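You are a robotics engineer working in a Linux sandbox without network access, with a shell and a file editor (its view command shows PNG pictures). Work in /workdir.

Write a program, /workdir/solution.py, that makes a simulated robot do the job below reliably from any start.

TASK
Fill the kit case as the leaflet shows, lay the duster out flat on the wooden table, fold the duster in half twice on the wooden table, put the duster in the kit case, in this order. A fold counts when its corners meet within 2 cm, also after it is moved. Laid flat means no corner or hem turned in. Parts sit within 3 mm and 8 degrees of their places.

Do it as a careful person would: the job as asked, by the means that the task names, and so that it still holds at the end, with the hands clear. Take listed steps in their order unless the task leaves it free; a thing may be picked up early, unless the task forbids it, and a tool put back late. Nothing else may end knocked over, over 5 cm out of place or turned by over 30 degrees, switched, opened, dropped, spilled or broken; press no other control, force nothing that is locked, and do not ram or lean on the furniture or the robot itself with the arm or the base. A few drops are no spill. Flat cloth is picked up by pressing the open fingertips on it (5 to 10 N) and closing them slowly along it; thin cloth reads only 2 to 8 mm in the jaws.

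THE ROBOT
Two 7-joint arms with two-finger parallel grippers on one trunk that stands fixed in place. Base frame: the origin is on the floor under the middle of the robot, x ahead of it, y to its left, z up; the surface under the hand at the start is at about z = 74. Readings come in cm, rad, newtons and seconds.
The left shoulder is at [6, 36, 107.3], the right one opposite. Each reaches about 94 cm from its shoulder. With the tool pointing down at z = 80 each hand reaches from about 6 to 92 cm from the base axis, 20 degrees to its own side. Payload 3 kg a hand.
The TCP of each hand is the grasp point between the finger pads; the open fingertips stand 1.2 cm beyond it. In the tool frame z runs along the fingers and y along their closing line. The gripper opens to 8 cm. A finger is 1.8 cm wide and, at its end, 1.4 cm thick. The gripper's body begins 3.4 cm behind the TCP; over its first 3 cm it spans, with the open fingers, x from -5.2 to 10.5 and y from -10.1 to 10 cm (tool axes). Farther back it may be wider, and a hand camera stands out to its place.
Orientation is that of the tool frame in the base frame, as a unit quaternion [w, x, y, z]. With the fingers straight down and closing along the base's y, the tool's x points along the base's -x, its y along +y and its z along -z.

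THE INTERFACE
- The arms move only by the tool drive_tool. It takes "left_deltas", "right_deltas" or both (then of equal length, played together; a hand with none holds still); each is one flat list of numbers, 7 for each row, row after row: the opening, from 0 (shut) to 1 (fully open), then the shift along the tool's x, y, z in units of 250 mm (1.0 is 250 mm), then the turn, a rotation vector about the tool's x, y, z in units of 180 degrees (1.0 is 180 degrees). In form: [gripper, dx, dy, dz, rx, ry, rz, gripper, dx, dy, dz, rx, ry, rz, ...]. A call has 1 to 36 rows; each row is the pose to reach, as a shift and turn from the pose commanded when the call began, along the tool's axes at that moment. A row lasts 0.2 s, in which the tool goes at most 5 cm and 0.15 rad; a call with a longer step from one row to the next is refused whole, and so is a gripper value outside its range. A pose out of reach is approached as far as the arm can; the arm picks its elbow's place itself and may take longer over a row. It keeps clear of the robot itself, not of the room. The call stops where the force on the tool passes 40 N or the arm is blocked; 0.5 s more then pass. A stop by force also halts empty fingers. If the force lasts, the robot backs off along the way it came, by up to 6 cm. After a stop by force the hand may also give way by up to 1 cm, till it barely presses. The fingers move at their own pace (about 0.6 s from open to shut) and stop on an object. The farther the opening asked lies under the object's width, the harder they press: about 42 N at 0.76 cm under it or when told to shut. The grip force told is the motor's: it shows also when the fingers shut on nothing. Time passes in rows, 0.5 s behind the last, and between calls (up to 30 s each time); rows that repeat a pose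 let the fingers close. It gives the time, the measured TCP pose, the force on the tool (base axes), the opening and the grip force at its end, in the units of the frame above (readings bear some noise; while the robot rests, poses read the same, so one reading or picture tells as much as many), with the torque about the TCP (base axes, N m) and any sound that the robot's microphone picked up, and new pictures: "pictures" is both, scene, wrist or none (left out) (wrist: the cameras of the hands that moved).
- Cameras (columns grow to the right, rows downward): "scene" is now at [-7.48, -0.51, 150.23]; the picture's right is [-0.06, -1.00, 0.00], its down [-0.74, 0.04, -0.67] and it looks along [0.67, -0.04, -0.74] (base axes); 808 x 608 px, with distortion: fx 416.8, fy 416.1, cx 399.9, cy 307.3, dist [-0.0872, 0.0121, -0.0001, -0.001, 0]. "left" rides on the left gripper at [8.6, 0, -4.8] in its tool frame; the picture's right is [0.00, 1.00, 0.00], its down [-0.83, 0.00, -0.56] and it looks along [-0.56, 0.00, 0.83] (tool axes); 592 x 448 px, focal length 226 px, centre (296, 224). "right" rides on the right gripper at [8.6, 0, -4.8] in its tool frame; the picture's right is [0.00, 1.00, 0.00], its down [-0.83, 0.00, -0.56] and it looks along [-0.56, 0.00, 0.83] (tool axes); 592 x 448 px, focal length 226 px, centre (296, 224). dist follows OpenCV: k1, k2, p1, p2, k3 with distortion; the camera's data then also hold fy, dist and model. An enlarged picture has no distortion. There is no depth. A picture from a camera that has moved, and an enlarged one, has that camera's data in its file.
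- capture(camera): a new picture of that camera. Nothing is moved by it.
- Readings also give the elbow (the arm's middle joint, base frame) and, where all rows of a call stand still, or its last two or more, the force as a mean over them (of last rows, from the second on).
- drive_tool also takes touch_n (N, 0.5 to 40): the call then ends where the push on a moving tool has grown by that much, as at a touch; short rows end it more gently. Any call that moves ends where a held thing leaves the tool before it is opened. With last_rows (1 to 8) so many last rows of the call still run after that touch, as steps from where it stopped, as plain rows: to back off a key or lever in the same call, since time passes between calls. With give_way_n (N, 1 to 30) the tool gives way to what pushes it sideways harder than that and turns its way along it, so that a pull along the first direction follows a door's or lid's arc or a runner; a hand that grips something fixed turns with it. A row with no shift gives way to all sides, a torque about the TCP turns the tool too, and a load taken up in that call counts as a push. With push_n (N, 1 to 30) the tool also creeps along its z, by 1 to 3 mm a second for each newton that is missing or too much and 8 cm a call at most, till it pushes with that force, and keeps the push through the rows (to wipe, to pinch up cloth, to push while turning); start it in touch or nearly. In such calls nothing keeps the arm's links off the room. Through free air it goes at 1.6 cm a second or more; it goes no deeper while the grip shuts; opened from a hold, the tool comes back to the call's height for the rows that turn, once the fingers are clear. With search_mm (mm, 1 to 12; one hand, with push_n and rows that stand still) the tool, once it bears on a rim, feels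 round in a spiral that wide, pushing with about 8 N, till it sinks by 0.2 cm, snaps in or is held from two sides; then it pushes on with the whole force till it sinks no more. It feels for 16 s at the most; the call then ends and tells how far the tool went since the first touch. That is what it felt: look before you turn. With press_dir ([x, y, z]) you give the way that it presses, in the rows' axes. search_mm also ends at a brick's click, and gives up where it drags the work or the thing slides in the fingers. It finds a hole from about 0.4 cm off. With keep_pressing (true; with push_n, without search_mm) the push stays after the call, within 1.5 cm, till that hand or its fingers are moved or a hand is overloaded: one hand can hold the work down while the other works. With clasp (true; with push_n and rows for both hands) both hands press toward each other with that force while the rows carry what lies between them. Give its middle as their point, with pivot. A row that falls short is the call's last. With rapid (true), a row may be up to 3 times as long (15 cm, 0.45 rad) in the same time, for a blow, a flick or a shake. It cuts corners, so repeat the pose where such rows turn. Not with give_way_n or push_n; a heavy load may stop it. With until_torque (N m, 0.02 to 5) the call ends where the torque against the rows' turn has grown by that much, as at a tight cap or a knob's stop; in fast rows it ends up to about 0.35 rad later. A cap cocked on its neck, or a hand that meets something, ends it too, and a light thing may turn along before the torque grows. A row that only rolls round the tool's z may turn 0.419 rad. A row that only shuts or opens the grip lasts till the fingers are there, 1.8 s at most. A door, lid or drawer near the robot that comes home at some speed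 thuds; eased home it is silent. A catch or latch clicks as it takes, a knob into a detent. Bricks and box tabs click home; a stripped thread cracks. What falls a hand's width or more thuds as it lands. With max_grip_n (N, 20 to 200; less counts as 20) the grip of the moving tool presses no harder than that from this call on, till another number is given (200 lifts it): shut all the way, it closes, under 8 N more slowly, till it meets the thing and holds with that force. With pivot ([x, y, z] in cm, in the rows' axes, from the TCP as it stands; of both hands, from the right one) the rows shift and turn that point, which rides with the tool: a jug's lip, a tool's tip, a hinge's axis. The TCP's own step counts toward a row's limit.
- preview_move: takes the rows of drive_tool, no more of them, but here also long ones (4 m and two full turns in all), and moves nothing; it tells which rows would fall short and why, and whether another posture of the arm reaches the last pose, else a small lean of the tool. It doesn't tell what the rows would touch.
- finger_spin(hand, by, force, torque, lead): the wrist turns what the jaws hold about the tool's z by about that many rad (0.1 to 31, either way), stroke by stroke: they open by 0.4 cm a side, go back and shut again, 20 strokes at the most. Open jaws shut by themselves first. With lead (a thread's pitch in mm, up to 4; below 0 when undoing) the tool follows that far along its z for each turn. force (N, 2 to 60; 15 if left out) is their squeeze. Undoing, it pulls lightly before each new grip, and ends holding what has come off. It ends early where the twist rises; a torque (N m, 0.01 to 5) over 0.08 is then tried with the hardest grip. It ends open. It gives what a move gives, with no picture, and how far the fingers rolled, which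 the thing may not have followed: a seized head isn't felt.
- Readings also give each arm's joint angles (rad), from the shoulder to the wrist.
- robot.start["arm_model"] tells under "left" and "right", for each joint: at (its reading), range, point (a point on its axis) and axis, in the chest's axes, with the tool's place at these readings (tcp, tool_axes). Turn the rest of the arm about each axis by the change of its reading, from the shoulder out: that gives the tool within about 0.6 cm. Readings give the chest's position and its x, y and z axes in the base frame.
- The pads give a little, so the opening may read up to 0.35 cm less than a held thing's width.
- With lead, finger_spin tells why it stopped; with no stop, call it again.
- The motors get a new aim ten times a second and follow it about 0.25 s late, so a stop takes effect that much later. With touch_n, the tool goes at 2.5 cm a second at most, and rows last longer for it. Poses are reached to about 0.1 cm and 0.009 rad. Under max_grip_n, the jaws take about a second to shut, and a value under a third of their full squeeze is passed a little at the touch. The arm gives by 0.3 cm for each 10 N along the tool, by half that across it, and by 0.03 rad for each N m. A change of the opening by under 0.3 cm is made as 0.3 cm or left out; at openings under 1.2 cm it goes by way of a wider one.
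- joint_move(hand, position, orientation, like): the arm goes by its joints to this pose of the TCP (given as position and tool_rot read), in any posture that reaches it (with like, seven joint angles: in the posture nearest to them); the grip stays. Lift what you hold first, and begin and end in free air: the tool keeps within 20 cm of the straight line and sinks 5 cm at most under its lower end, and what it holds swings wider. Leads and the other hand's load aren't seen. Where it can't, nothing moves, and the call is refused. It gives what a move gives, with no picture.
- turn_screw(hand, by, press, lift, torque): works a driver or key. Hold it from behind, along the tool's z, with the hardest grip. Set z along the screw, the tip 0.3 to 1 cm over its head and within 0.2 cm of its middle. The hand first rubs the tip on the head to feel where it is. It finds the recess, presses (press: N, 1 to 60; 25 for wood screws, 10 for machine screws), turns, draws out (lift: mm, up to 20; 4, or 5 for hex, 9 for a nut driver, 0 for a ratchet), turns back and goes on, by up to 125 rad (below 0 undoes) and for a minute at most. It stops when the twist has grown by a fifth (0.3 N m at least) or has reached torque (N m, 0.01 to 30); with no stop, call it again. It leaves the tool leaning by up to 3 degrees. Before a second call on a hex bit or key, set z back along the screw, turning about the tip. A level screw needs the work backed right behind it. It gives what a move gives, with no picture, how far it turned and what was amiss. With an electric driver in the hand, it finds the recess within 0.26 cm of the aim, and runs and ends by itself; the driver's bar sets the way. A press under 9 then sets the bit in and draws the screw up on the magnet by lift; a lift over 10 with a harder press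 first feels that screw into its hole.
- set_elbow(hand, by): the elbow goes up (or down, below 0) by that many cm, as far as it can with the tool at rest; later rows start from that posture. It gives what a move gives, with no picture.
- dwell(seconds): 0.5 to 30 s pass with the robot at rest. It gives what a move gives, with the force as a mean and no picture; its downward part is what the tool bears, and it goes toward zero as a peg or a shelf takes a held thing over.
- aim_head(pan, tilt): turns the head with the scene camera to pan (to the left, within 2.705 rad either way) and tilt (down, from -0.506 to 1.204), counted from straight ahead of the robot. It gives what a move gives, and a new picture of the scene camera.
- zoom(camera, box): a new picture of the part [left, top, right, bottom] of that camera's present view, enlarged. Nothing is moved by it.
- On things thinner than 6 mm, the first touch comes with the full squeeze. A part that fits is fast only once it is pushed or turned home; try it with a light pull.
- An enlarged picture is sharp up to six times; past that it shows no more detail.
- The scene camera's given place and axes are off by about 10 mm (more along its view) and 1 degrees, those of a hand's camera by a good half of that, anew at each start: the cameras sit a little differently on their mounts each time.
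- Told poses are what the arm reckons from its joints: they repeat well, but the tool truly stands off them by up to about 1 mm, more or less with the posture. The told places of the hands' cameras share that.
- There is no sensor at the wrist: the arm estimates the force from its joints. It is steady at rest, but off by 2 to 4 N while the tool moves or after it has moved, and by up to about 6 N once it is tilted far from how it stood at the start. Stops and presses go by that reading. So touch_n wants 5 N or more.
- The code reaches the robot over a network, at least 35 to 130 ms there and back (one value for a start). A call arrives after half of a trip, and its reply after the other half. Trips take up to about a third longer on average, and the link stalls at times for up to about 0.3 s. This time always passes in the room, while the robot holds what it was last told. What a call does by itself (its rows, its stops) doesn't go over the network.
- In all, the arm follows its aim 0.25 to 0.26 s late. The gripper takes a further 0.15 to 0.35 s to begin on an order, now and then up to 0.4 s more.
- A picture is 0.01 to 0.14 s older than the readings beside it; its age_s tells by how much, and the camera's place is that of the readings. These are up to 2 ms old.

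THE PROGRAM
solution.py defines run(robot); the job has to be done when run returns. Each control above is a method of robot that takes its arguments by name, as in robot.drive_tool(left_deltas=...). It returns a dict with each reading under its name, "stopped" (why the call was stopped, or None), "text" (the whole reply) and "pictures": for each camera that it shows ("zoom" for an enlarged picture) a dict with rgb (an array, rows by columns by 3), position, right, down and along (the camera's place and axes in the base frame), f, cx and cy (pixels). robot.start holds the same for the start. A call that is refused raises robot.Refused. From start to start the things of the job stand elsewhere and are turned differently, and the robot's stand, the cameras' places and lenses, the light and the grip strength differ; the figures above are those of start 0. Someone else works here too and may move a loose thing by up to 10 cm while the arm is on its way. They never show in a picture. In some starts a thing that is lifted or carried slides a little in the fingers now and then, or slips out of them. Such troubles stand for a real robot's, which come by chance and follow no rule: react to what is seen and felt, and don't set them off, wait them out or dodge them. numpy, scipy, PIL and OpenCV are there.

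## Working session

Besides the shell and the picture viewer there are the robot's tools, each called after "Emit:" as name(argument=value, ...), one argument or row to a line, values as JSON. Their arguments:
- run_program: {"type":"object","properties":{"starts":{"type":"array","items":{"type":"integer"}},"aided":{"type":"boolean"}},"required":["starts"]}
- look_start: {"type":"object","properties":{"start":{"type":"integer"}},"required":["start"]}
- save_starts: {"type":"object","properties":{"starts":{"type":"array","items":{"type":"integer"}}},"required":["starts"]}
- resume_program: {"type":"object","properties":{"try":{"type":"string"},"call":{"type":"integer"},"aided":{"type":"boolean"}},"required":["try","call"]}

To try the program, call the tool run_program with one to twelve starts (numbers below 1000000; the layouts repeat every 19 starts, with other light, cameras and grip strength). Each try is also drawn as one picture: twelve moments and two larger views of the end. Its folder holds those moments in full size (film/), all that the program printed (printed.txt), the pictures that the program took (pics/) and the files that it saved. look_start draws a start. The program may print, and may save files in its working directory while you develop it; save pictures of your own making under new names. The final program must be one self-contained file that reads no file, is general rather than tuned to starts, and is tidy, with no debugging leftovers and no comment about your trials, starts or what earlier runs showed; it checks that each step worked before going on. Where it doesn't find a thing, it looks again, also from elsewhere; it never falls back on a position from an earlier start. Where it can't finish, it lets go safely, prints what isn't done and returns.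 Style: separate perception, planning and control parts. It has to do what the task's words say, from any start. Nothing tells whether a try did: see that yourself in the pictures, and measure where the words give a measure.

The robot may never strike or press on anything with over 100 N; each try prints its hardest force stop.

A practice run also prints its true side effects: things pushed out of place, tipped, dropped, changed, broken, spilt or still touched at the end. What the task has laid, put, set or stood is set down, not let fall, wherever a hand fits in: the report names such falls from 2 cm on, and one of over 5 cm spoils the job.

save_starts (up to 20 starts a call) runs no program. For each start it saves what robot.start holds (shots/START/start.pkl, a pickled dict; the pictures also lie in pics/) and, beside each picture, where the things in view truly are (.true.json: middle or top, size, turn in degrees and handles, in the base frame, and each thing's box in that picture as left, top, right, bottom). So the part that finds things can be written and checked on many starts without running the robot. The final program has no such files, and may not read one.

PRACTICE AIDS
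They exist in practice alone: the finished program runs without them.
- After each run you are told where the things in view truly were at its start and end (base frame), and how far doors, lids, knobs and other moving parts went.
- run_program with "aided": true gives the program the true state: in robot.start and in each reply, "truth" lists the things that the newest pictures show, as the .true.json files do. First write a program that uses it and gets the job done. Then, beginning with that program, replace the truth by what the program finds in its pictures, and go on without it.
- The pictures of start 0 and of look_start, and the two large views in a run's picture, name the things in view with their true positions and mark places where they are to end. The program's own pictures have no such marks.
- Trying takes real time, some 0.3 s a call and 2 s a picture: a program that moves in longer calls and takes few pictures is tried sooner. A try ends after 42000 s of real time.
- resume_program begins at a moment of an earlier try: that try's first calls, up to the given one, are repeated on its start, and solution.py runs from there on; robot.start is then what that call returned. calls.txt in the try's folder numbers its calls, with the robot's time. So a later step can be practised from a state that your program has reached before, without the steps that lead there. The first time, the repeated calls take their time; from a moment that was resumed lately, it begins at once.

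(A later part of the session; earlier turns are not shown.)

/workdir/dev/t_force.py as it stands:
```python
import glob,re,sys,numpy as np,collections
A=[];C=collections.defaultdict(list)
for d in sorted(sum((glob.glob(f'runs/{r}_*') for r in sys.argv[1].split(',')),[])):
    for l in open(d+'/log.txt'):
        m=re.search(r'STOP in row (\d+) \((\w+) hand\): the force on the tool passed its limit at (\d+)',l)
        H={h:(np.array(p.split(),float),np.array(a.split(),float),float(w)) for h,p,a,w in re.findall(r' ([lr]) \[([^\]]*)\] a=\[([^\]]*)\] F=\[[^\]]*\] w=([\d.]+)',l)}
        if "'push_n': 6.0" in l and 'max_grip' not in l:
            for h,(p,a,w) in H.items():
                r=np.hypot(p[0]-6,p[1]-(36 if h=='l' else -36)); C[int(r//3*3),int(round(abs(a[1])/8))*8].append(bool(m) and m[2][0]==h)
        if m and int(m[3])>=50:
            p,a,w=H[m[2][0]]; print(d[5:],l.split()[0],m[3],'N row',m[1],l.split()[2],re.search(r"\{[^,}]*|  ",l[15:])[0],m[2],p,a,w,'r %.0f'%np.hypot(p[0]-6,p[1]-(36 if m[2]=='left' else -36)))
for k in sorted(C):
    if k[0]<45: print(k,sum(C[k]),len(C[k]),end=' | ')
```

```bash
cd /workdir; cat src/h_plan_duster.py
```

```text
PINCH_Z = TABLE_Z + FINGERTIP + 0.2


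def tipped(point, *angles):
    """The pose in which the middle between the fingertips is at a point."""
    return Pose(point - Pose((0, 0, 0), *angles).place([0, 0, FINGERTIP]), *angles)


class Pinch:
    """Where open fingertips close on the cloth: pressed on it, or with no `push`, from either side of it."""

    def __init__(self, site, yaw, pitch, opening, push=7.0, floor=TABLE_Z, roll=0.0):
        self.pose = resting(tipped(at(site, floor), yaw, pitch, roll), opening, floor + 0.15)
        self.opening, self.push = opening, push

    def shifted(self, shift):
        other = copy.copy(self)
        other.pose = self.pose.shifted(shift)
        return other

    def fingertips(self):
        """The corners of the two fingertips' ends."""
        half = self.opening / 2
        return self.pose.place([[[x, side * y, FINGERTIP] for x in (-0.9, 0.9) for y in (half, half + 1.4)]
                                for side in (-1, 1)])


def poses_of(pinches):
    return {hand: pinch.pose for hand, pinch in pinches.items()}


class Pair:
    """Two hands that hold the duster between them, and move as one."""

    def __init__(self, step):
        across = (step["left"].position - step["right"].position)[:2]
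        self.middle = (step["left"].position + step["right"].position)[:2] / 2
        self.span = float(np.linalg.norm(across))
        self.turn = wrap(bearing(across) - 90)
        self.angles = {hand: unwound(hand, step[hand]).angles - [self.turn, 0, 0] for hand in HANDS}

    def splayed(self, angle, lean):
        """The pair whose jaws close at this angle to the held edge, mirroring each other, and lean toward the robot."""
        pair = copy.copy(self)
        yaws = {hand: yaw - wrap(yaw - SIDE[hand] * angle, 180) for hand, (yaw, _, _) in self.angles.items()}
        pair.angles = {hand: np.array([yaw, *-lean * heading(yaw)]) for hand, yaw in yaws.items()}
        return pair

    def step(self, middle, z, span=None, turn=0.0):
        half = heading(90 + turn) * (self.span if span is None else span) / 2
        return {hand: leaned_into_reach(hand, Pose(at(middle + SIDE[hand] * half, z),
                                                   *self.angles[hand] + [turn, 0, 0]))
                for hand in HANDS}

    def can_turn(self, middle, turn=0.0):
        """Whether both wrists get to this turn without unwinding."""
        return all(abs(self.angles[hand][0] + turn - WRIST_MIDDLE[hand]
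                       - bearing(pose.position - SHOULDER[hand])) < 150
                   for hand, pose in self.step(middle, 100, None, turn).items())

    def swing(self, middle, low, high, turn=0.0):
        """Steps that lift the duster straight up to `low`, then carry and turn it on the way up."""
        return [self.step(self.middle + (middle - self.middle) * share, low + (high - low) * share ** 0.7,
                          None, self.turn + (turn - self.turn) * share) for share in np.linspace(0, 1, 6)]


def landed(step):
    """The step with the hands so low that their fingers can just open."""
    return {hand: resting(pose, 7.0, TABLE_Z + 0.45) for hand, pose in step.items()}


class Spread:
    """A plan to hold the duster up taut by two tips, and to draw it down on the table.

    The hands can lift it from any of the steps `holds`, and lay it through the (x, z) of `path`.
    That leaves `slack` cm of its length in wrinkles.
    """

    def __init__(self, pinches, holds, pair, lane, path, slack):
        self.pinches, self.holds, self.held, self.pair = pinches, holds, holds[0], pair
        self.near, self.far = sorted(HANDS, key=lambda hand: pinches[hand].pose.position[0])
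        self.in_turn = self.held[self.far] is not pinches[self.far].pose
        self.lane, self.path, self.slack = lane, path, slack
        self.way = np.sign(path[-1][0] - path[0][0])
        self.hang = np.array([min(path[0][0], path[-1][0]) + (16 if self.way > 0 else 12), lane])

    def lift(self):
        return Pair(self.held).swing(self.hang, 90, self.path[0][1])

    def stretched(self):
        return Pair(self.held).step(self.hang, self.path[0][1], min(Pair(poses_of(self.pinches)).span + 16, 44))

    def lay(self, span):
        places = [*self.path[:-2], *np.linspace(*self.path[-2:], 4)]
        steps = [self.pair.step((x, self.lane + max(span - 31, 0) / 2), z, span) for x, z in places]
        return steps[:-1] + [landed(steps[-1])]


class Fold:
    """A plan to lift the flat duster by its middle line, and to lay it down doubled round `centre`.

    The hanging halves are drawn in over the table's front edge, which brushes both backward.
    """
    OPENING = 5.5

    def __init__(self, pinches, front, centre):
        self.pinches, self.front, self.centre = pinches, front, centre
        self.pair, self.length = Pair(poses_of(pinches)), HALF_FOLD - self.OPENING / 2

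    def step(self, x, z):
        return self.pair.step(np.array([x, self.centre[1]]), z)

    def lift(self):
        z = PINCH_Z + self.length + 3.2
        return self.pair.swing(np.array([self.front + 5, self.centre[1]]), z, z) + [self.step(self.front - 2, z)]

    def lay(self):
        z, end = PINCH_Z + self.length - 3.5, self.centre[0] + self.length - HALF_FOLD / 2 + 0.7
        places = [(self.front - 2, z), *np.linspace((self.front + 9, z), (end, PINCH_Z + 0.9), 6)[:-1]]
        return [self.step(*place) for place in places] + [landed(self.step(end, PINCH_Z))]

    def push_over(self):
        """(step, opening) with which the jaws open on the move, so that the crease falls forward."""
        last = self.lay()[-1]
        return [({hand: pose.shifted([x, 0, up]) for hand, pose in last.items()}, opening)
                for x, up, opening in (*np.linspace((0, 0, 0), (4.5, 0.1, 3), 7)[1:],
                                       *np.linspace((4.5, 0.1, 3), (5.5, 5, 3), 5)[1:])]


def slant_of(corners):
    """How far the folded duster with these corners is turned from lying square to the table's edge."""
    return bearing(corners[:2].sum(0) - corners[2:].sum(0) - perp(corners[1:3].sum(0) - corners[::3].sum(0)))


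class Scoop:
    """A plan to take the folded duster by a corner that hangs over the table's front edge.

    The fingers point along the bearing `way`, and down. One of them comes up under the
    corner, and the other closes down on it.
    """
    OVERHANG, BITE, ROLL = 2.8, 2.9, 38

    def __init__(self, hand, front, corner, slant, way):
        self.hand, self.side = hand, np.sign(way)
        self.attitude = Pose((0, 0, 0), way - 90 * self.side, 0, self.ROLL * self.side)
        x = front - 0.35 - 0.9 * abs(heading(way)[1])
        self.entry = at(corner + heading(slant) * (x - corner[0]), TABLE_Z)
        self.held = self.entry[:2] + [0, self.side * self.BITE]      # the duster's point at the fingertips
        self.pitch = slant - 45 - way        # the hand's pitch when the diagonal of a square hangs plumb

    def step(self, under, up, opening=FULL_OPENING):
        """The step in which the lower fingertip is so far under the corner, and so far above the table."""
        fingertip = self.attitude.place([0, -self.side * opening / 2, FINGERTIP])
        return {self.hand: self.attitude.moved_to(self.entry + [0, self.side * under, up] - fingertip)}

    def way_in(self):
        return [self.step(*place) for place in ((-3, 4), (-3, -3), (1.7, -3), (2.0, -1.2), (self.BITE, 0.6))]

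    def closing(self):
        """(step, opening) with which the jaws shut, while the lower finger keeps its place under the cloth."""
        return [(self.step(self.BITE, 0.6 + (FULL_OPENING - opening) * 0.15, max(opening, 0.6)), opening)
                for opening in (*np.linspace(FULL_OPENING, 0.6, 9)[1:], 0.0)]

    def undoing(self):
        """(step, opening) with which the jaws lay the corner back, and leave it."""
        return self.closing()[-2::-1] + [(self.step(*place), FULL_OPENING) for place in ((1, 0), (-3, 0), (-3, 4))]

    def lift(self):
        """Steps that peel a square off the table along its diagonal."""
        start, inward = self.closing()[-1][0][self.hand].position, at(heading(-45), 0)
        return [{self.hand: leaned_into_reach(self.hand, Pose(start + inward * along + UP * up, 45, pitch, roll))}
                for along, up, pitch, roll in ((2, 5, self.pitch / 2, -30), (7, 13, self.pitch, -15),
                                               (14, 26, self.pitch, 0))]


class Turnover:
    """A plan to carry the right end of the duster, folded once, over on to its left end.

    The left hand scoops its two corners, and the right hand pinches the end of the crease.
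    The hands lean away from each other, since one arm has to pass behind the other.
    """
    # share of the way, height, the left hand's pitch and roll, the right hand's lean
    RISE = ((0.06, 3.5, -14, 30, 18), (0.2, 8, -20, 18, 22), (0.38, 11.8, -14, 8, 26), (0.5, 12.4, -8, 2, 27))
    FALL = ((0.6, 10.6, -2, -5, 27), (0.73, 7.8, 2, -14, 27), (0.88, 3.4, 2, -23, 24), (0.97, 0.8, 0, -25, 20),
            (1.0, 0.0, 0, -25, 19))
    RELEASE = 2.3                    # the left fingertips' height in the end; any lower, they crease the corners

    def __init__(self, front, corners, way):
        slant = slant_of(corners)
        inward, along = heading(slant), heading(slant + 90)
        self.scoop = Scoop("left", front, corners[3], slant, way)
        self.pinch = Pinch(corners[0] + along * 2.2 - inward * 1.95, slant + 180, -16, 5.0, 9.0, roll=-3)
        self.bite = np.array([inward, along]) @ (self.scoop.held - corners[3])
        self.starts = [pose.place([0, 0, FINGERTIP]) for pose in (self.scoop.closing()[-1][0]["left"], self.pinch.pose)]
        self.aim_at(corners[2], corners[1])

    def aim_at(self, near, far):
        """Sets the places of the two corners of the end that stays."""
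        self.near, self.far, self.slant = near, far, bearing(far - near)
        inward, self.along = heading(self.slant), heading(self.slant + 90)
        self.ends = [at(near + inward * (self.bite[0] - 0.95) - self.along * (self.bite[1] + 0.45), TABLE_Z + self.RELEASE),
                     at(far - inward * 2.5 - self.along * 4.1, TABLE_Z + 1.9)]

    def step(self, share, up, pitch, roll, lean):
        left, right = (start + (end - start) * share + UP * up for start, end in zip(self.starts, self.ends))
        return {"left": tipped(left, self.slant * min(2 * share, 1) - 0.85 * roll, pitch, roll),
                "right": leaned_into_reach("right", tipped(right, self.slant + 180, -lean))}

    def rise(self):
        return [self.step(*row) for row in self.RISE]

    def fall(self):
        return [self.step(*row) for row in self.FALL]

    def letting_go(self, hand):
        """(step, opening) with which a hand's rear finger lays over what the jaws have held upright."""
        length, up, roll = (3.5, 1.2, 0) if hand == "left" else (6.0, 0.5, -15)
        pose = self.fall()[-1][hand]
        moves = [(share, up * share) for share in np.linspace(0, 1, 3 + int(length))[1:]]
        moves += [(1, up + more) for more in (1, 2, 3.5)]
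        return [({hand: tipped(pose.place([0, 0, FINGERTIP]) + at(self.along * length * share, z),
                               *pose.angles + [0, 0, roll * share])}, min(length * share, 3.0)) for share, z in moves]


def hems(sheet):
    """(cost, tip, tip) of the stretches of the outline that may be hems, counter-clockwise.

    The duster's own corners stand far out and are pointed. A hem runs fairly straight
    between them, and shows its full length once the duster lies mostly open.
    """
    ends = [sheet.tip_at(tip.index + way * int(run / OUTLINE_STEP - 3))
            for tip in sheet.tips if tip.crisp for way, run in zip((-1, 1), tip.runs)]
    ends = [end for end in ends if dist(end.place, sheet.tip_near(end.place).place) > 4]
    found, openness = [], np.clip((sheet.area - 500) / 300, 0, 1)
    for a, b in itertools.permutations(sheet.tips + ends, 2):
        excess, count = dist(a.place, b.place) - DUSTER_SIDE, (b.index - a.index) % len(sheet.outline)
        if -14 < excess < 3 and count < len(sheet.outline) / 2:
            doubt = sum(np.clip(tip.angle - 92, 0, 50) / 27 - dist(tip.place, sheet.middle) / 7.2 for tip in (a, b))
            misfit = min(sheet.bulge(sheet.stretch(a.index, count)), 8) + openness * max(-0.8 - excess, 0)
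            found.append((3 + doubt + 0.28 * misfit + 3.7 * max(excess - 0.3 - 0.7 * openness, 0), a, b))
    return found


def side_of(a, b):
    """Where the hem from tip a to tip b lies: 0 on the far side, 1 left, -1 right, 2 next to the robot."""
    facing = wrap(bearing(b.place - a.place) - 90)
    return 2 if abs(facing) > 125 else int(np.sign(facing)) * int(abs(facing) > 45)


def likely_corners(sheet):
    """The tips: first those that stand out like the duster's own corners and lie near the robot."""
    return cheapest((max(tip.angle, 90) - 40 * tip.crisp - 4 * np.clip(min(tip.runs), 10, 20)
                     - 2 * dist(tip.place, sheet.middle) + tip.place[0], tip) for tip in sheet.tips)


def kite_flank(sheet, head):
    """The point on the side of the trailing end, after the duster was dragged by `head`."""
    spokes = sheet.outline - head.place
    reach = np.linalg.norm(spokes, axis=1)
    aside = np.abs(spokes @ perp(unit(spokes[reach.argmax()])))
    return sheet.tip_at(int(np.where(reach > min(DUSTER_SIDE, reach.max() - 3), aside, -1).argmax()))


class DusterPlanner:
    """Works out where the hands take the duster, and where they lay it down."""

    def __init__(self, table, case):
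        self.table, self.case = table, case
        self.obstacles = fixtures(table) + case_solids(case) + [
            Solid.box(case.place([ROW_X, 0], TABLE_Z), [3.0, 10.0, 10.0], about(UP, case.yaw))]
        self.case_side = case.place([CASE_HALF, CASE_HALF * [-1, 1]])[:, 1].max()
        self.lane = max(self.case_side + 20, 0.0)
        # the slant and the y of its right end with which the duster, folded once, suits both arms
        self.strip_slant = -np.clip(56.5 - 1.3 * table.front, 11, 24)
        self.strip_end = max(self.case_side + 4.2 - 0.31 * self.strip_slant,
                             np.interp(table.front, (25, 30, 45), (-10.5, -16, -16)))
        self.refused = []            # (hand, pose) of pinches that the arms couldn't get to

    def allows(self, pinches):
        """Whether the hands fit at these pinches, with their fingertips on the table."""
        step = poses_of(pinches)
        if any(hand in step and dist(step[hand].position, pose.position) < 2
               and dist(step[hand].axes, pose.axes) < 0.15 for hand, pose in self.refused):
            return False
        return (all(self.table.holds(pinch.fingertips(), -0.3).all()
                    and is_free(self.obstacles, {hand: pinch.pose}, pinch.opening)
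                    for hand, pinch in pinches.items())
                and (len(step) < 2 or min(arms_gap({hand: pose.raised_to(z) for hand, pose in step.items()})
< truncated lines 291-301 >
...the ways to take a tip from either side of it, at most `leeway` too far inside."""
        depth, opening = np.clip(2.1 / np.tan(np.radians(tip.angle / 2)), 1.3, 3.5), 7.5 if tip.angle < 125 else 5.0
        choices = []
        for skew, flip in itertools.product((0, -15, 15), (0, 180)):
            aside = 0.55 * np.sign(skew) * np.sin(np.radians(tip.angle))
            for more in np.arange(0, leeway + 0.1, 1.25):
                site = tip.place + tip.inward * (depth + more) - perp(tip.inward) * aside
                choice = self.easiest(hand, (Pinch(site, bearing(tip.inward) + skew + flip, pitch, opening,
                                                   floor=self.case.floor(site)) for pitch in (0, -12, 12, -24, 24)))
                if choice:
                    cost = abs(skew) / 8 + 2 * more + choice[0] + (wrist_turn(hand, choice[1].pose) / 150) ** 2
                    choices.append((cost, choice[1]))
                    break
        for _, pinch in choices:
            if max(sheet.depth(corners).max() for corners in pinch.fingertips()) < 0.25:
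                pinch.push = 0.0
        return choices

    def drag(self, hand):
        """Steps that hang the duster from one hand and draw it out along the table, to the left."""
        x, y = max(self.table.front + 16, 46), np.clip(self.case_side + 10, -16, self.table.left - 52)
        places = ((x, y, 123), (x, y + 3, 118), (x, y + 24, 94), (x, y + 45, PINCH_Z + 1))
        if hand == "right":
            places = ((x - 4, self.lane - 5, 116), (x, self.lane, 100), (x, self.lane + 12, PINCH_Z + 2))
        return [{hand: leaned_into_reach(hand, Pose(place, WRIST_MIDDLE[hand]))} for place in places]

    def holds(self, pinches, may_swing):
        """The steps from which both hands can lift the duster.

        Where the arms would be in each other's way, the far hand first swings its tip aside, by more and more.
        """
        step = poses_of(pinches)
        near, far = sorted(HANDS, key=lambda hand: step[hand].position[0])
        pair = Pair(step)
        for swing in np.sign(pair.turn) * np.array([0, -25, -45, -60, -75] if may_swing and abs(pair.turn) > 40 else [0]):
            held = dict(step)
            if swing:
                spoke = heading(bearing(step[far].position - step[near].position) + swing) * min(pair.span + 1, 25)
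                held[far] = leaned_into_reach(far, Pose(at(step[near].position[:2] + spoke, PINCH_Z + 6),
                                                        *step[far].angles + [swing, 0, 0]))
            if is_free(self.obstacles, {far: held[far]}) and all(
                    arms_gap(step, 2.5) > 0.6 for step in (held, *Pair(held).swing(pair.middle, 90, 100)[:3])):
                yield held

    def spread(self, sheet, a, b, is_hem, leeway=5.0):
        """The best plan to spread the duster from two tips, or None.

        A hem is laid with the same face up, since turning it over twists its corners. Where that
        allows, it is drawn away from the robot, so that the table's edge wipes the trailing hem open.
        What may not be a hem has cloth on both sides of the hands, and is kept farther from that edge.
        """
        away = is_hem and side_of(a, b) != 2
        margin = 1.7 if away or (is_hem and sheet.area > 480) else 7.0 if is_hem else 9.0
        tips = (b, a) if away or b.place[1] > a.place[1] else (a, b)
        turn, across = wrap(bearing(tips[0].place - tips[1].place) - 90), perp(unit(b.place - a.place))
        options = cheapest((first + second + sum(abs(wrap(pinch.pose.yaw - turn)) for pinch in (left, right)) / 120,
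                            {"left": left, "right": right}) for (first, left), (second, right) in itertools.product(
                                *(self.pinches(hand, sheet, tip, leeway) for hand, tip in zip(HANDS, tips))))
        options = (pinches for pinches in options if Pair(poses_of(pinches)).can_turn((self.table.front + 14, self.lane)))
        for pinches in itertools.islice(options, 8):
            holds, inset = list(self.holds(pinches, away)), abs((Pair(poses_of(pinches)).middle - a.place) @ across)
            plan = holds and self.fit_spread(pinches, holds, away, np.clip(inset, 1.2, 3.0), margin)
            if plan:
                return plan
        return None

    def path(self, lane, away, inset, margin, slack):
        """The (x, z) through which the hands lay the duster between the table's edge and the leaflet."""
        front, back = self.table.front, self.table.clear_to(lane - 19, lane + 19) - 0.7
        margin = max(min(back - front - DUSTER_SIDE - 0.5, 3.5), margin)
        length = DUSTER_SIDE - inset
        z, first = PINCH_Z + length, min(back, front + 42)
        if away:
            return [(front - 3, z + 3), (front - 3, z - 7), (front + margin + 7.5, z - 7),
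                    (front + margin + length - slack, PINCH_Z)]
        return [(first, z + 4), (first - 0.5, z), (first - 4, z - 1.5), (front + margin + inset, PINCH_Z)]

    def fit_spread(self, pinches, holds, away, inset, margin):
        """The plan that takes the duster from these pinches clear of the room, or None."""
        for slack, (splay, lean), lane in itertools.product(
                (0, 2, 4) if away else (0,), ((45, 0), (25, 0), (25, 12), (0, 0), (0, 12), (0, 22), (60, 0)),
                self.lane + np.array([0, 5])):
            path = self.path(lane, away, inset, margin, slack)
            pair = Pair(poses_of(pinches)).splayed(splay if away else -splay, lean)
            if all(pair.can_turn(np.array([x, lane])) for x, _ in path):
                plan = Spread(pinches, holds, pair, lane, path, slack)
                *steps, last = plan.lay(DUSTER_SIDE - 2.5)
                if is_free(self.obstacles, last, 7.0) and all(
                        is_free(self.obstacles, step) for step in steps[:2] + plan.lift()[1::2]):
                    return plan
        return None

    def fetch(self, tip, length):
        """(hand, press, shift) of a stroke that slides a tip so far toward the middle of the work space, or None."""
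        shift = at(unit([self.table.front + 16, self.lane] - tip.place) * length, 0)
        hands = sorted(HANDS, key=lambda hand: dist(SHOULDER[hand][:2], tip.place))
        for inside, hand in itertools.product((3.3, 5.5, 8), hands):
            press = self.stroke(hand, tip.place + tip.inward * inside, shift)
            if press:
                return hand, press, shift
        return None

    def fetches(self, sheet, tips):
        """The shortest strokes after which the hem between two tips can be taken well; None if there are none.

        A tip that needn't move has no stroke.
        """
        strokes = [{0: None, **{length: self.fetch(tip, length) for length in (4.5, 8, 11)}} for tip in tips]
        for lengths in sorted(itertools.product(*strokes), key=sum)[:12]:
            chosen = [options[length] for options, length in zip(strokes, lengths)]
            if all(stroke or not length for stroke, length in zip(chosen, lengths)):
                moved = [tip.shifted(stroke[2][:2] * 0.8) if stroke else tip for tip, stroke in zip(tips, chosen)]
                if self.spread(sheet, *moved, True, 0.0):
                    return chosen
        return None

    def stroke(self, hand, site, shift):
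        """The press of shut fingertips on a site, from which they are free to slide by `shift`; or None.

        They stand as upright as they can, since near the shoulder a leaning hand judders on the table.
        """
        for pitches, yaws in itertools.product(((0, 8, -8), (16, -16)), ((0, 180), (30, -30, 60, -60, 90, -90))):
            choice = self.easiest(hand, (Pinch(site, yaw, pitch, 0.0, 6.0) for yaw in yaws for pitch in pitches), shift)
            if choice:
                return choice[1]
        return None

    def smoothing(self, sheet):
        """(presses, shifts) that draw the corners of a nearly flat duster out square, two at a time."""
        corners = sheet.quadrilateral()
        middle = corners.mean(0)
        turn = np.mean([wrap(bearing(corner - middle) - 45, 90) for corner in corners])
        spokes = heading(turn - 45 + 90 * np.arange(4)).T
        tips = np.array([max(corner, sheet.outline[(sheet.outline @ spoke).argmax()], key=spoke.dot)
                         for corner, spoke in zip(corners, spokes)])
        square = spokes * (DUSTER_SIDE + 0.4) / np.sqrt(2)
        back = self.table.clear_to(middle[1] - 19, middle[1] + 19)
        middle[0] = min(max(middle[0], self.table.front + 1 + square[:, 0].max()), back - 1.5 - square[:, 0].max())
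        shifts, strokes = middle + square - tips, []
        for way, ends in sorted(((1, [1, 0]), (-1, [2, 3])), key=lambda hem: hem[0] * shifts[hem[1], 0].sum()):
            pulls = {hand: np.array([way * max(way * shifts[k, 0], 0), shifts[k, 1], 0]) for hand, k in zip(HANDS, ends)}
            presses = {hand: self.stroke(hand, tips[k] - spokes[k] * 2.7, pulls[hand]) for hand, k in zip(HANDS, ends)}
            if all(presses.values()) and self.allows(presses):
                strokes.append((presses, pulls))
        return strokes

    def first_fold(self, corners, trailing):
        """The plan for the flat duster with these corners, or None.

        The middle line is measured from the hem that trailed, since that one lies without slack.
        """
        ends = {}
        for hand, far, near in (("right", *corners[[0, 3]]), ("left", *corners[[1, 2]])):
            slack = np.clip(DUSTER_SIDE - dist(far, near), 0, 1.2)
            ends[hand] = (far + near) / 2 + unit(near - far) * trailing * slack / 2
        across = unit(ends["left"] - ends["right"])
        choices = {hand: self.easiest(hand, (Pinch(end - SIDE[hand] * across * 1.3, bearing(-SIDE[hand] * across),
                                                   pitch, Fold.OPENING) for pitch in (0, 8, 14)))
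                   for hand, end in ends.items()}
        pinches = {hand: choice[1] for hand, choice in choices.items() if choice}
        if len(pinches) < 2 or not self.allows(pinches):
            return None
        for x, y in itertools.product((14, 12.5, 16), (0, 3, -3, 6)):
            plan = Fold(pinches, self.table.front, np.array([self.table.front + x, self.strip_end + HALF_FOLD + y]))
            if plan.pair.can_turn(plan.centre) and all(
                    is_free(self.obstacles, step, 3.0) for step in plan.lift()[-2:] + plan.lay()):
                return plan
        return None

    def slide(self, corners, k, goal, slant, sites, opening, leeway):
        """(presses, shifts, turn) that slide the folded duster till its k-th corner is at `goal`, with this slant.

        None if it lies so within `leeway`, and nothing if the hands can't press on their `sites`.
        """
        turn = slant - slant_of(corners)
        if np.all(np.abs([*(goal - corners[k]), turn]) < leeway * np.array([1, 3.5, 6])):
            return None
        shifts = {hand: at(goal + about(UP, turn)[:2, :2] @ (site - corners[k]) - site, 0) for hand, site in sites.items()}
        choices = {hand: self.easiest(hand, (Pinch(site, slant - turn, pitch, opening) for pitch in (0, 8, -8)),
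                                      shifts[hand]) for hand, site in sites.items()}
        return ({hand: choice[1] for hand, choice in choices.items()}, shifts, turn) if all(choices.values()) else ()

    def slide_half(self, corners, offset, leeway):
        inward, along = heading(slant_of(corners)), heading(slant_of(corners) + 90)
        sites = {"left": corners[2] + inward * 5.5 - along * 4, "right": corners[3] + inward * 5.5 + along * 4}
        goal = [self.table.front - Scoop.OVERHANG + 0.055 * (self.strip_slant + 11), self.strip_end]
        return self.slide(corners, 3, goal + offset, self.strip_slant, sites, 3.0, leeway)

    def slide_quarter(self, corners, offset, leeway):
        site = corners.mean(0) - heading(slant_of(corners)) * 2
        y = np.clip(corners[2, 1] - offset[1], self.case_side + 20, self.strip_end + 26)
        return self.slide(corners, 2, [self.table.front - Scoop.OVERHANG, y] + offset, 0.0, {"left": site}, 6.5, leeway)

    def turnovers(self, corners):
        """The plans to fold the duster the second time, the best first."""
        plans = (Turnover(self.table.front, corners, way) for way in (58, 64, 70))
        return [plan for plan in plans if self.allows({"right": plan.pinch})]

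    def scoops(self, corners):
        """The plans to take the folded duster by its four overhanging corners, the best first."""
        return [Scoop("right", self.table.front, corners[2], slant_of(corners), way) for way in (-58, -64, -70)]

    def in_tray(self, along, up, pitch, roll, opening=0.0):
        """A step over the tray's diagonal, in which the hand keeps as much of its pitch as it has room for."""
        place = self.case.place(TRAY_MIDDLE + heading(-45) * along, TRAY_Z + up)
        poses = [leaned_into_reach("right", Pose(place, self.case.yaw + 45, less, roll))
                 for less in np.linspace(pitch, 0, 8)]
        return {"right": max(poses, key=lambda pose: min(clearance(self.obstacles, pose, opening), 0.6))}

    def stow(self, scoop):
        """Steps that lay the hanging duster in the tray, from its far right corner to its near left."""
        return [self.in_tray(along, up, scoop.pitch, roll) for along, up, roll in (
            (9, 28, 0), (9, 22, 0), (3, 17, -8), (-3, 10.5, -15), (-6.8, 5, -15), (-7.2, 2.7, -15))]

    def views(self, target, way, slope):
        """Steps in which a hand's camera looks down on a target along `way`, at this slope from upright."""
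        options = []
        for hand, distance, aside in itertools.product(HANDS, (26, 33, 40), (0, -25, 25)):
            pose = Pose((0, 0, 0), bearing(way) + aside, 0)
            pose = pose.moved_to(target + at(-way * slope, 1) * distance / np.hypot(slope, 1) - pose.place(CAMERA))
            if is_free(self.obstacles, {hand: pose}, FULL_OPENING):
                cost = strain(hand, pose) + abs(aside) / 25 + dist(pose.position, SHOULDER[hand]) / 30 + distance / 20
                options.append((cost, {hand: pose}))
        return cheapest(options)

    def is_stowed(self, sheet):
        """Whether this is the outline of the duster lying neatly folded on the tray's floor."""
        inside = np.abs(self.case.local(sheet.outline) - TRAY_MIDDLE) < TRAY_HALF + 0.5
        return bool(inside.all()) and sheet.is_quarter(0.7)

    def leave(self, scoop):
        """(step, opening) with which the upper finger lays the held corners over, and the hand leaves the tray."""
        places = [*np.linspace((-7.2, 2.7, -15, 0), (-10, 4.4, -10, 4), 7)[1:],
                  *np.linspace((-10, 4.4, -10, 4), (-12, 9, 0, 4), 6)[1:]]
        return [(self.in_tray(along, up, scoop.pitch / 2, roll, opening), opening) for along, up, roll, opening in places]
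```

```bash
cd /workdir; python3 dev/t_force.py 085,086 | cut -c1-200; ls runs | sed 's/_.*//' | uniq | tail -12 | tr '\n' ' '
```

```text
085_start249 #278 51 N row 8 r12 {'push_n': 6.0 left [31.48 11.62 75.52] [-180.   -8.    0.] 0.0 r 35
085_start249 #303 56 N row 8 r16 {'push_n': 6.0 left [32.94 10.99 75.49] [-180.   -8.    0.] 0.0 r 37
085_start251 #424 55 N row 6 r10 {'push_n': 6.0 right [ 34.31 -10.28  75.51] [0. 8. 0.] 0.0 r 38
085_start251 #501 51 N row 6 r10 {'push_n': 6.0 right [31.18 -9.4  75.51] [180.  -8.   0.] 0.0 r 37
085_start251 #968 57 N row 6 r12 {'push_n': 6.0 right [ 34.39 -15.19  75.62] [0. 8. 0.] 0.0 r 35
085_start251 #985 57 N row 6 r11 {'push_n': 6.0 right [ 34.68 -14.95  75.63] [0. 8. 0.] 0.0 r 36
085_start251 #1428 51 N row 7 r16 {'push_n': 6.0 right [33.83 -9.02 75.5 ] [0. 8. 0.] 0.0 r 39
085_start257 #823 64 N row 6 r12 {'push_n': 6.0 left [40.21 17.98 75.45] [0. 8. 0.] 0.0 r 39
085_start257 #840 58 N row 6 r12 {'push_n': 6.0 left [40.27 17.76 75.58] [0. 8. 0.] 0.0 r 39
085_start257 #1347 57 N row 5 r12 {'push_n': 6.0 left [38.96 20.22 75.49] [0. 8. 0.] 0.0 r 37
085_start257 #1364 54 N row 7 r11 {'push_n': 6.0 left [39.54 19.9  75.49] [0. 8. 0.] 0.0 r 37
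085_start257 #1403 72 N row 6 r10 {'push_n': 6.0 left [39.35 21.15 75.51] [0. 8. 0.] 0.0 r 37
085_start259 #635 52 N row 1 r3    right [ 32.8  -14.37  75.47] [0. 8. 0.] 0.0 r 34
085_start259 #833 54 N row 6 r10 {'push_n': 6.0 left [34.36 15.86 75.58] [0. 8. 0.] 0.0 r 35
085_start259 #1049 52 N row 7 r10 {'push_n': 6.0 left [33.72 13.24 75.48] [0. 8. 0.] 0.0 r 36
085_start259 #1156 54 N row 9 r10 {'push_n': 6.0 left [32.07 14.2  75.51] [0. 8. 0.] 0.0 r 34
085_start260 #220 51 N row 9 r16 {'push_n': 6.0 left [31.84 12.93 75.47] [-180.   -8.    0.] 0.0 r 35
085_start262 #525 50 N row 10 r16 {'push_n': 6.0 left [28.69 14.54 75.49] [-180.   -8.    0.] 0.0 r 31
085_start262 #638 60 N row 7 r12 {'push_n': 6.0 left [30.75 19.3  75.48] [0. 8. 0.] 0.0 r 30
085_start262 #669 50 N row 5 r11 {'push_n': 7.0 left [43.09 19.87 75.53] [-88.  14.   0.] 4.56 r 40
085_start262 #1102 55 N row 6 r11 {'push_n': 6.0 left [28.8  19.19 75.58] [0. 8. 0.] 0.0 r 28
085_start264 #745 54 N row 8 r11 {'push_n': 6.0 left [31.56 15.8  75.52] [0. 8. 0.] 0.0 r 33
085_start264 #758 54 N row 6 r11 {'push_n': 6.0 left [31.58 15.43 75.52] [0. 8. 0.] 0.0 r 33
086_start279 #672 59 N row 5 r11 {'push_n': 6.0 right [ 36.14 -12.85  75.47] [0. 8. 0.] 0.0 r 38
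086_start281 #304 71 N row 5 r10 {'push_n': 6.0 left [28.79 20.35 75.54] [0. 8. 0.] 0.0 r 28
086_start281 #607 53 N row 5 r13 {'push_n': 6.0 right [ 30.22 -10.55  75.63] [-180.   -8.    0.] 0.0 r 35
086_start281 #688 55 N row 7 r13 {'push_n': 6.0 right [ 30.12 -13.99  75.52] [0. 8. 0.] 0.0 r 33
086_start281 #709 57 N row 5 r11 {'push_n': 6.0 right [ 30.83 -15.91  75.5 ] [0. 8. 0.] 0.0 r 32
086_start281 #820 65 N row 7 r17 {'push_n': 6.0 right [ 34.51 -11.99  75.54] [0. 8. 0.] 0.0 r 37
086_start281 #1021 63 N row 5 r11 {'push_n': 10.0 right [ 40.02 -11.42  75.59] [23. 12.  0.] 4.26 r 42
086_start281 #1129 79 N row 5 r10 {'push_n': 6.0 right [28.47 -7.92 75.6 ] [180.  -8.   0.] 0.0 r 36
086_start281 #1130 51 N row 1 r3    left [29.24 21.4  75.53] [0. 8. 0.] 0.0 r 27
086_start281 #1195 51 N row 11 r21 {'push_n': 6.0 left [27.1   7.06 75.5 ] [-180.   -8.    0.] 0.0 r 36
086_start283 #288 58 N row 6 r11 {'push_n': 6.0 left [31.51 15.5  75.62] [0. 8. 0.] 0.0 r 33
086_start283 #637 70 N row 6 r10 {'push_n': 6.0 left [31.89 15.83 75.56] [0. 8. 0.] 0.0 r 33
086_start283 #1047 53 N row 6 r11 {'push_n': 7.0 left [39.86 16.61 75.41] [-94.  12.   0.] 5.05 r 39
086_start283 #1336 53 N row 6 r11 {'push_n': 6.0 left [32.15 14.89 75.6 ] [0. 8. 0.] 0.0 r 34
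(24, 16) 1 1 | (27, 8) 3 16 | (30, 8) 8 38 | (30, 16) 0 1 | (33, 8) 12 116 | (33, 16) 0 1 | (36, 8) 16 71 | (39, 8) 0 59 | (42, 8) 0 65 | 
075 076 077 078 079 080 081 082 083 084 085 086 
```

```bash
cd /workdir; sed -n 286,304p src/h_plan_duster.py; cat dev/spy.py; cat dev/work.py | head -120
```

```text
            return False
        return (all(self.table.holds(pinch.fingertips(), -0.3).all()
                    and is_free(self.obstacles, {hand: pinch.pose}, pinch.opening)
                    for hand, pinch in pinches.items())
                and (len(step) < 2 or min(arms_gap({hand: pose.raised_to(z) for hand, pose in step.items()})
                                          for z in (PINCH_Z, 90)) > 0.6))

    def easiest(self, hand, pinches, shift=np.zeros(3)):
        """(cost, pinch) of the pinch that suits the arm best among those that fit, also when shifted; or None."""
        rated = sorted(((abs(pinch.pose.angles[1]) / 12 + strain(hand, pinch.pose), pinch) for pinch in pinches),
                       key=lambda choice: choice[0])
        return next(((cost, pinch) for cost, pinch in rated if self.allows({hand: pinch})
                     and (not shift.any() or self.allows({hand: pinch.shifted(shift)}))), None)

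    def pinches(self, hand, sheet, tip, leeway=5.0):
        """(cost, pinch) of the ways to take a tip from either side of it, at most `leeway` too far inside."""
        depth, opening = np.clip(2.1 / np.tan(np.radians(tip.angle / 2)), 1.3, 3.5), 7.5 if tip.angle < 125 else 5.0
        choices = []
        for skew, flip in itertools.product((0, -15, 15), (0, 180)):


# ---------------------------------------------------------------- development harness
import pickle, os, traceback
LOG = open('log.txt', 'a')
def log(*a):
    print(*a, file=LOG); LOG.flush()
np.set_printoptions(precision=2, suppress=True, linewidth=220)
TRUTH = {}
class Spy:
    def __init__(s, robot):
        s.robot = robot; s.start = robot.start; s.Refused = robot.Refused; s.n = 0; s.time = 0; s.note(robot.start)
    def note(s, rep):
        for t in rep.get('truth') or []:
            TRUTH[t['name'] + ('_top' if 'top' in t else '')] = t
    def __getattr__(s, name):
        def call(**k):
            try: rep = getattr(s.robot, name)(**k)
            except s.Refused as e: log('   REFUSED', name, str(e)[:200]); raise
            s.n += 1; s.note(rep); s.time = rep.get('time', s.time)
            if name == 'preview_move' and 'fall short' in rep['text']: log('   PREVIEW', rep['text'][:260].replace('\n', ' '))
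            if name == 'drive_tool':
                H = [h for h in HANDS if h + '_deltas' in k]
                opt = {a: b for a, b in k.items() if not a.endswith('_deltas') and a != 'pictures'}
                extra = [l for l in rep['text'].split('\n') if 'short' in l or 'heard' in l or 'sound' in l or 'search' in l or 'first touch' in l]
                log(f"   #{s.n} t={rep['time']} r{len(k[H[0] + '_deltas']) // 7}", opt or '', ' | '.join(
                    f"{h[0]} {np.array(rep[h + '_position'])} a={Pose.read(rep, h).angles.round().astype(int)} F={np.array(rep[h + '_ft_force']).round().astype(int)} w={rep[h + '_gripper_width']} e={aside(rep, h)}" for h in H),
                    ('STOP ' + rep['stopped'][8:110]) if rep['stopped'] else '', *[e[:200] for e in extra])
            elif name in ('set_elbow', 'joint_move'): log(f"   #{s.n} t={rep['time']} {name}", k['hand'], aside(rep, k['hand']), rep['stopped'] or '')
            return rep
        return call
def aside(rep, h):
    n = perp(unit((Pose.read(rep, h).place([0, 0, -20.7]) - SHOULDER[h])[:2])); return round(float((rep[h + '_elbow'] - SHOULDER[h])[:2] @ n))

COUNT = [0]
def show_sheet(work, sheet, plan, tag):
    t = TRUTH.get('duster'); COUNT[0] += 1
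    im = np.clip(plan.rgb[..., ::-1], 0, 255).astype(np.uint8)[::-1, ::-1].copy()
    def px(p): return (int(im.shape[1] - 1 - (p[1] - plan.low[1]) / plan.cell), int(im.shape[0] - 1 - (p[0] - plan.low[0]) / plan.cell))
    if sheet.found:
        for tip in sheet.tips: cv2.circle(im, px(tip.place), 4, (0, 255, 0) if tip.crisp else (0, 255, 255), -1)
    if t:
        for k, p in enumerate(t['own_corners']):
            cv2.circle(im, px(p), 4, (0, 0, 255), 1); cv2.putText(im, str(k), px(p), 0, .5, (0, 0, 255), 1)
    c = px((work.table.front + 21, sheet.middle[1] if sheet.found else work.planner.lane)); R = int(26 / plan.cell)
    work.shown = (im, px, c, R, f'top_{COUNT[0]:02d}_{tag}.jpg'); mark(work)
    log('LOOK', COUNT[0], tag, 't', work.arms.readings['time'], 'call', work.arms.robot.n, 'area', round(sheet.area), 'short', sheet.found and round(sheet.shortfall(), 1), t and (t['own_corners'], t['lies_open'], t['top_z']))
def mark(work, *poses):
    im, px, c, R, name = work.shown
    for p in poses: cv2.line(im, px(p.place([0, -2, 0])), px(p.place([0, 2, 0])), (0, 255, 0), 2)
    cv2.imwrite(name, cv2.getRectSubPix(im, (2 * R, 2 * R), (float(c[0]), float(c[1]))))
def keep(name, thing):
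    pickle.dump(thing, open(name + '.pkl', 'wb'))
def raw(p): return dict(rgb=np.clip(p.rgb, 0, 255).astype(np.uint8), position=p.position, axes=p.axes, f=p.f, centre=p.centre)
def mismatch():
    c = np.array(TRUTH['duster']['own_corners'])
    return np.array([[dist(a, b) for b in c] for a in c])[np.triu_indices(4, 1)].round(1)
def variant_rng(robot):
    return np.random.default_rng(int(robot.start['pictures']['scene']['rgb'][::37, ::41].astype(int).sum()))
class Logged(DusterWork):
    tag = 'x'; order = None
    def sheet_in(s, picture, z, *a):
        s.pictures = getattr(s, 'pictures', [])[-1:] + [picture]
        return super().sheet_in(picture, z, *a)
    def rel(s, tag, fresh=True):
        """own corners in the order FL, NL, NR, FR of the flat duster, from the first"""
        if not TRUTH.get('duster') or s.order is None: return
        if fresh: s.arms.robot.capture(camera='scene')
        c = np.array(TRUTH['duster']['own_corners'])[s.order]
        log('REL', tag, c[0], (c - c[0])[1:].round(1).tolist(), 'max', mismatch().max(), 'top', TRUTH['duster']['top_z'], [s.arms.width(h) for h in HANDS], 'call', s.arms.robot.n)
    def look(s, z=TABLE_Z + 0.2):
        sheet = super().look(z); t = s.table
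        show_sheet(s, sheet, Plan(s.pictures[0], (t.front - 5, t.right), (t.back, t.left), 74.2, .125), s.tag)
        keep(f'look{COUNT[0]:02d}', dict(picture=raw(s.pictures[1]), truth=TRUTH.get('duster'), table=vars(s.table), tag=s.tag, case=(*s.place.case.middle, s.place.case.yaw), mount=s.eyes.mount))
        if s.tag.startswith(('fold', 'stow')): log('FOLDED', s.tag, sheet.sides().round(1), round(sheet.area), 'slant', round(slant_of(sheet.quadrilateral()), 1), sheet.quadrilateral()[2:].round(1).tolist()); s.rel('look', False)
        else: log('  hems', [(round(float(c), 1), a.place.round(1).tolist(), b.place.round(1).tolist()) for c, a, b in sorted(hems(sheet), key=lambda h: h[0])[:3]])
        return sheet
    def pinch(s, pinches, more=0.0):
        mark(s, *[p.pose for p in pinches.values()]); ok = super().pinch(pinches, more)
        log('PINCH' if ok else 'NOPINCH', s.tag, more, {h: s.arms.width(h) for h in pinches}, 'g', list(s.gathered.values()), [(p.opening, p.push, p.pose.angles.round().astype(int).tolist(), round(wrist_bend(h, p.pose)), s.arms.readings[h + '_joint angles'][5]) for h, p in pinches.items()])
        return ok
    def drag_out(s, *a):
        s.tag = 'drag'; return super().drag_out(*a)
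    def smooth(s, sheet):
        s.tag = 'smooth'; log('SMOOTH'); return super().smooth(sheet)
    def stroke(s, presses, shifts, turn=0.0):
        mark(s, *[p.pose for p in presses.values()]); return super().stroke(presses, shifts, turn)
    def spread(s, plan):
        s.tag = 'toward' if plan.way < 0 else 'away'; log('LAY', s.tag, 'turn', round(Pair(poses_of(plan.pinches)).turn), 'takes', 1 + plan.in_turn, 'slack', plan.slack, 'peel', False, {h: a.round().tolist() for h, a in plan.pair.angles.items()})
        return super().spread(plan)
    def seek_tip(s, hand, expected):
        s.pictures = []; p = super().seek_tip(hand, expected)
        log('SEEK', hand, len(s.pictures), expected.pose.position[:2].round(1), p and ((p.pose.position - expected.pose.position)[:2].round(1), round(wrap(p.pose.yaw - expected.pose.yaw)), p.push))
        if s.pictures: keep(f'seek{COUNT[0]:02d}', dict(picture=raw(s.pictures[-1]), truth=TRUTH.get('duster'), expected=expected.pose.position, got=p and p.pose.position))
        return p
    def lay_by_hem(s, sheet, over):
        s.tag = 'fetch'; over and log('TURNOVER'); return super().lay_by_hem(sheet, over)
    def see_stack(s, corner, outward, slope):
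        real, got = s.eyes.enlarge, []
        s.eyes.enlarge = lambda *a: got.append(real(*a)) or got[-1]
        try: r = super().see_stack(corner, outward, slope)
        finally: del s.eyes.enlarge
        log('STACK', slope, r and (r.outermost.round(2), round(r.spread(), 2)))
        if got: keep(f'{"half" if s.tag == "fold2" else "reach"}{COUNT[0]:02d}{"b" if outward[1] < 0 else ""}_{int(slope > 0)}', dict(picture=raw(got[-1]), truth=TRUTH.get('duster'), corner=corner, outward=outward, order=s.order))
        return r
    def gap(s, sheet, k, floor=TABLE_Z):
        g = super().gap(sheet, k, floor); log('GAP', s.tag, k, round(g, 2)); s.rel('met', False); return g
    def lay_flat(s):
        s.tag = 'unfold' if s.tag != 'x' else 'x'; return super().lay_flat()
    def first_fold(s, plan):
        s.tag = 'fold1'; log('PLAN fold1', plan.centre)
        if TRUTH.get('duster'):
            c = np.array(TRUTH['duster']['own_corners'])[:, :2]; s.order = np.argsort([bearing(p - c.mean(0)) % 360 for p in c]); s.rel('flat', False)
        return super().first_fold(plan)
    def second_fold(s):
        s.tag = 'fold2'; ok = super().second_fold(); log('FOLD2', ok); return ok
    def scoop(s, plan):
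        ok = super().scoop(plan); log('SCOOP', s.tag, ok, plan.hand, s.arms.width(plan.hand)); s.rel('scooped'); return ok
    def aim(s, plan):
        s.rel('top'); before = plan.near, plan.far; ok = super().aim(plan); log('AIM', ok, *before, '->', plan.near, plan.far); return ok
    def stow(s):
        s.tag = 'stow'; ok = super().stow(); log('STOW', ok); return ok
    def carry(s, steps, pace):
        ok = super().carry(steps, pace)
        if not ok: log('CARRYFAIL')
        elif s.tag.startswith(('fold', 'stow')): s.rel('carried')
        return ok
```

```bash
cd /workdir; grep -h -A1 "'touch_n': 5}" runs/086_start281/log.txt | grep -v '^--' | head -12 | cut -c1-230; grep -h -B2 -A3 "#1129 " runs/086_start281/log.txt | cut -c1-330; grep -h "'push_n': 6.0}" runs/086_start281/log.txt | grep -v STOP | head -8 | cut -c1-230
```

```text
   #214 t=324.9 r10 {'touch_n': 5} l [32.81 14.69 75.42] a=[-35  12   0] F=[-1 -1  0] w=7.5 e=9 STOP in row 9 (left hand): the force on the tool changed by as much as was asked; the commanded pose now li
   #215 t=327.9 r4 {'max_grip_n': 200} l [32.82 14.7  75.44] a=[-35  12   0] F=[ 0 -2  0] w=0.38 e=9 
   #232 t=358.3 r10 {'touch_n': 5} l [47.19 11.65 75.25] a=[-129    0    0] F=[-1 -1  0] w=7.48 e=9 STOP in row 8 (left hand): the force on the tool changed by as much as was asked; the commanded pose now li
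   #233 t=360.4 r10 {'touch_n': 5} r [ 45.8  -12.13  75.43] a=[-28  12   0] F=[ 1  0 -1] w=7.5 e=-6 STOP in row 8 (right hand): the force on the tool changed by as much as was asked; the commanded pose now l
   #234 t=372.3 r4 {'max_grip_n': 200} l [47.2  11.66 75.26] a=[-129    0    0] F=[-1 -1 -1] w=0.23 e=9 | r [ 45.8  -12.13  75.43] a=[-28  12   0] F=[ 1  0 -1] w=0.2 e=-6 
   #253 t=412.2 r10 {'touch_n': 5} l [57.99 29.23 75.26] a=[-106    0    0] F=[ 0 -1  1] w=7.5 e=-4 STOP in row 9 (left hand): the force on the tool changed by as much as was asked; the commanded pose now li
   #254 t=414.7 r10 {'touch_n': 5} r [37.51 10.91 75.23] a=[-2  0  0] F=[ 1 -1 -1] w=7.5 e=12 STOP in row 10 (right hand): the force on the tool changed by as much as was asked; the commanded pose now 
   #255 t=426.7 r4 {'max_grip_n': 200} l [57.99 29.22 75.28] a=[-106    0    0] F=[0 0 0] w=0.32 e=-4 | r [37.52 10.91 75.24] a=[-2  0  0] F=[ 1 -1 -1] w=0.16 e=12 
   #277 t=463.8 r10 {'touch_n': 5} l [ 58.5  -10.61  75.25] a=[-37   0   0] F=[ 0 -1 -1] w=7.5 e=1 STOP in row 10 (left hand): the force on the tool changed by as much as was asked; the commanded pose now l
   #278 t=466.9 r4 {'max_grip_n': 200} l [ 58.51 -10.62  75.27] a=[-37   0   0] F=[-1  0 -2] w=0.23 e=1 
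   #285 t=476.3 r10 {'touch_n': 5} r [ 29.31 -12.21  75.42] a=[44 12  0] F=[1 0 1] w=7.48 e=-6 STOP in row 7 (right hand): the force on the tool changed by as much as was asked; the commanded pose now l
   #286 t=484.2 r4 {'max_grip_n': 200} r [ 29.31 -12.21  75.42] a=[44 12  0] F=[1 0 1] w=0.2 e=-6 
   #1127 t=2078.7 r1  l [29.28 21.36 78.47] a=[0 8 0] F=[-2 -1 -1] w=0.0 e=-4 | r [28.61 -7.92 78.48] a=[180  -8   0] F=[ 2 -2 -1] w=0.0 e=11 
   #1128 t=2079.8 r2  l [29.34 21.43 75.79] a=[0 8 0] F=[-2 -1 -1] w=0.0 e=-6 | r [28.55 -7.97 75.89] a=[-180   -8    0] F=[ 1 -2 -2] w=0.0 e=13 
   #1129 t=2081.3 r10 {'push_n': 6.0, 'press_dir': [-0.002045855355586379, -7.347533795296871e-05, 0.9899142745790348]} l [29.22 21.39 75.62] a=[0 8 0] F=[-1  0  3] w=0.0 e=-6 | r [28.47 -7.92 75.6 ] a=[180  -8   0] F=[ 3 -1 -1] w=0.0 e=13 STOP in row 5 (right hand): the force on the tool passed its limit at 79 N (the readings a
   #1130 t=2081.9 r3  l [29.24 21.4  75.53] a=[0 8 0] F=[ 0 -1  0] w=0.0 e=-6 | r [28.47 -7.9  75.5 ] a=[180  -8   0] F=[1 0 1] w=0.0 e=13 STOP in row 1 (left hand): the force on the tool passed its limit at 51 N (the readings are from after the 
   #1131 t=2083.0 r2  l [29.3  21.38 81.01] a=[ 1 15  4] F=[-1 -1 -1] w=0.0 e=0 | r [28.44 -7.84 80.98] a=[180  -8   0] F=[ 1 -1 -2] w=0.0 e=8 
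   #1133 t=2088.8 r26  l [58.12 19.9  80.84] a=[0 0 0] F=[-2 -1  1] w=0.0 e=-9 | r [57.46 -8.95 81.  ] a=[0 0 0] F=[ 1 -1 -2] w=0.0 e=21 
```

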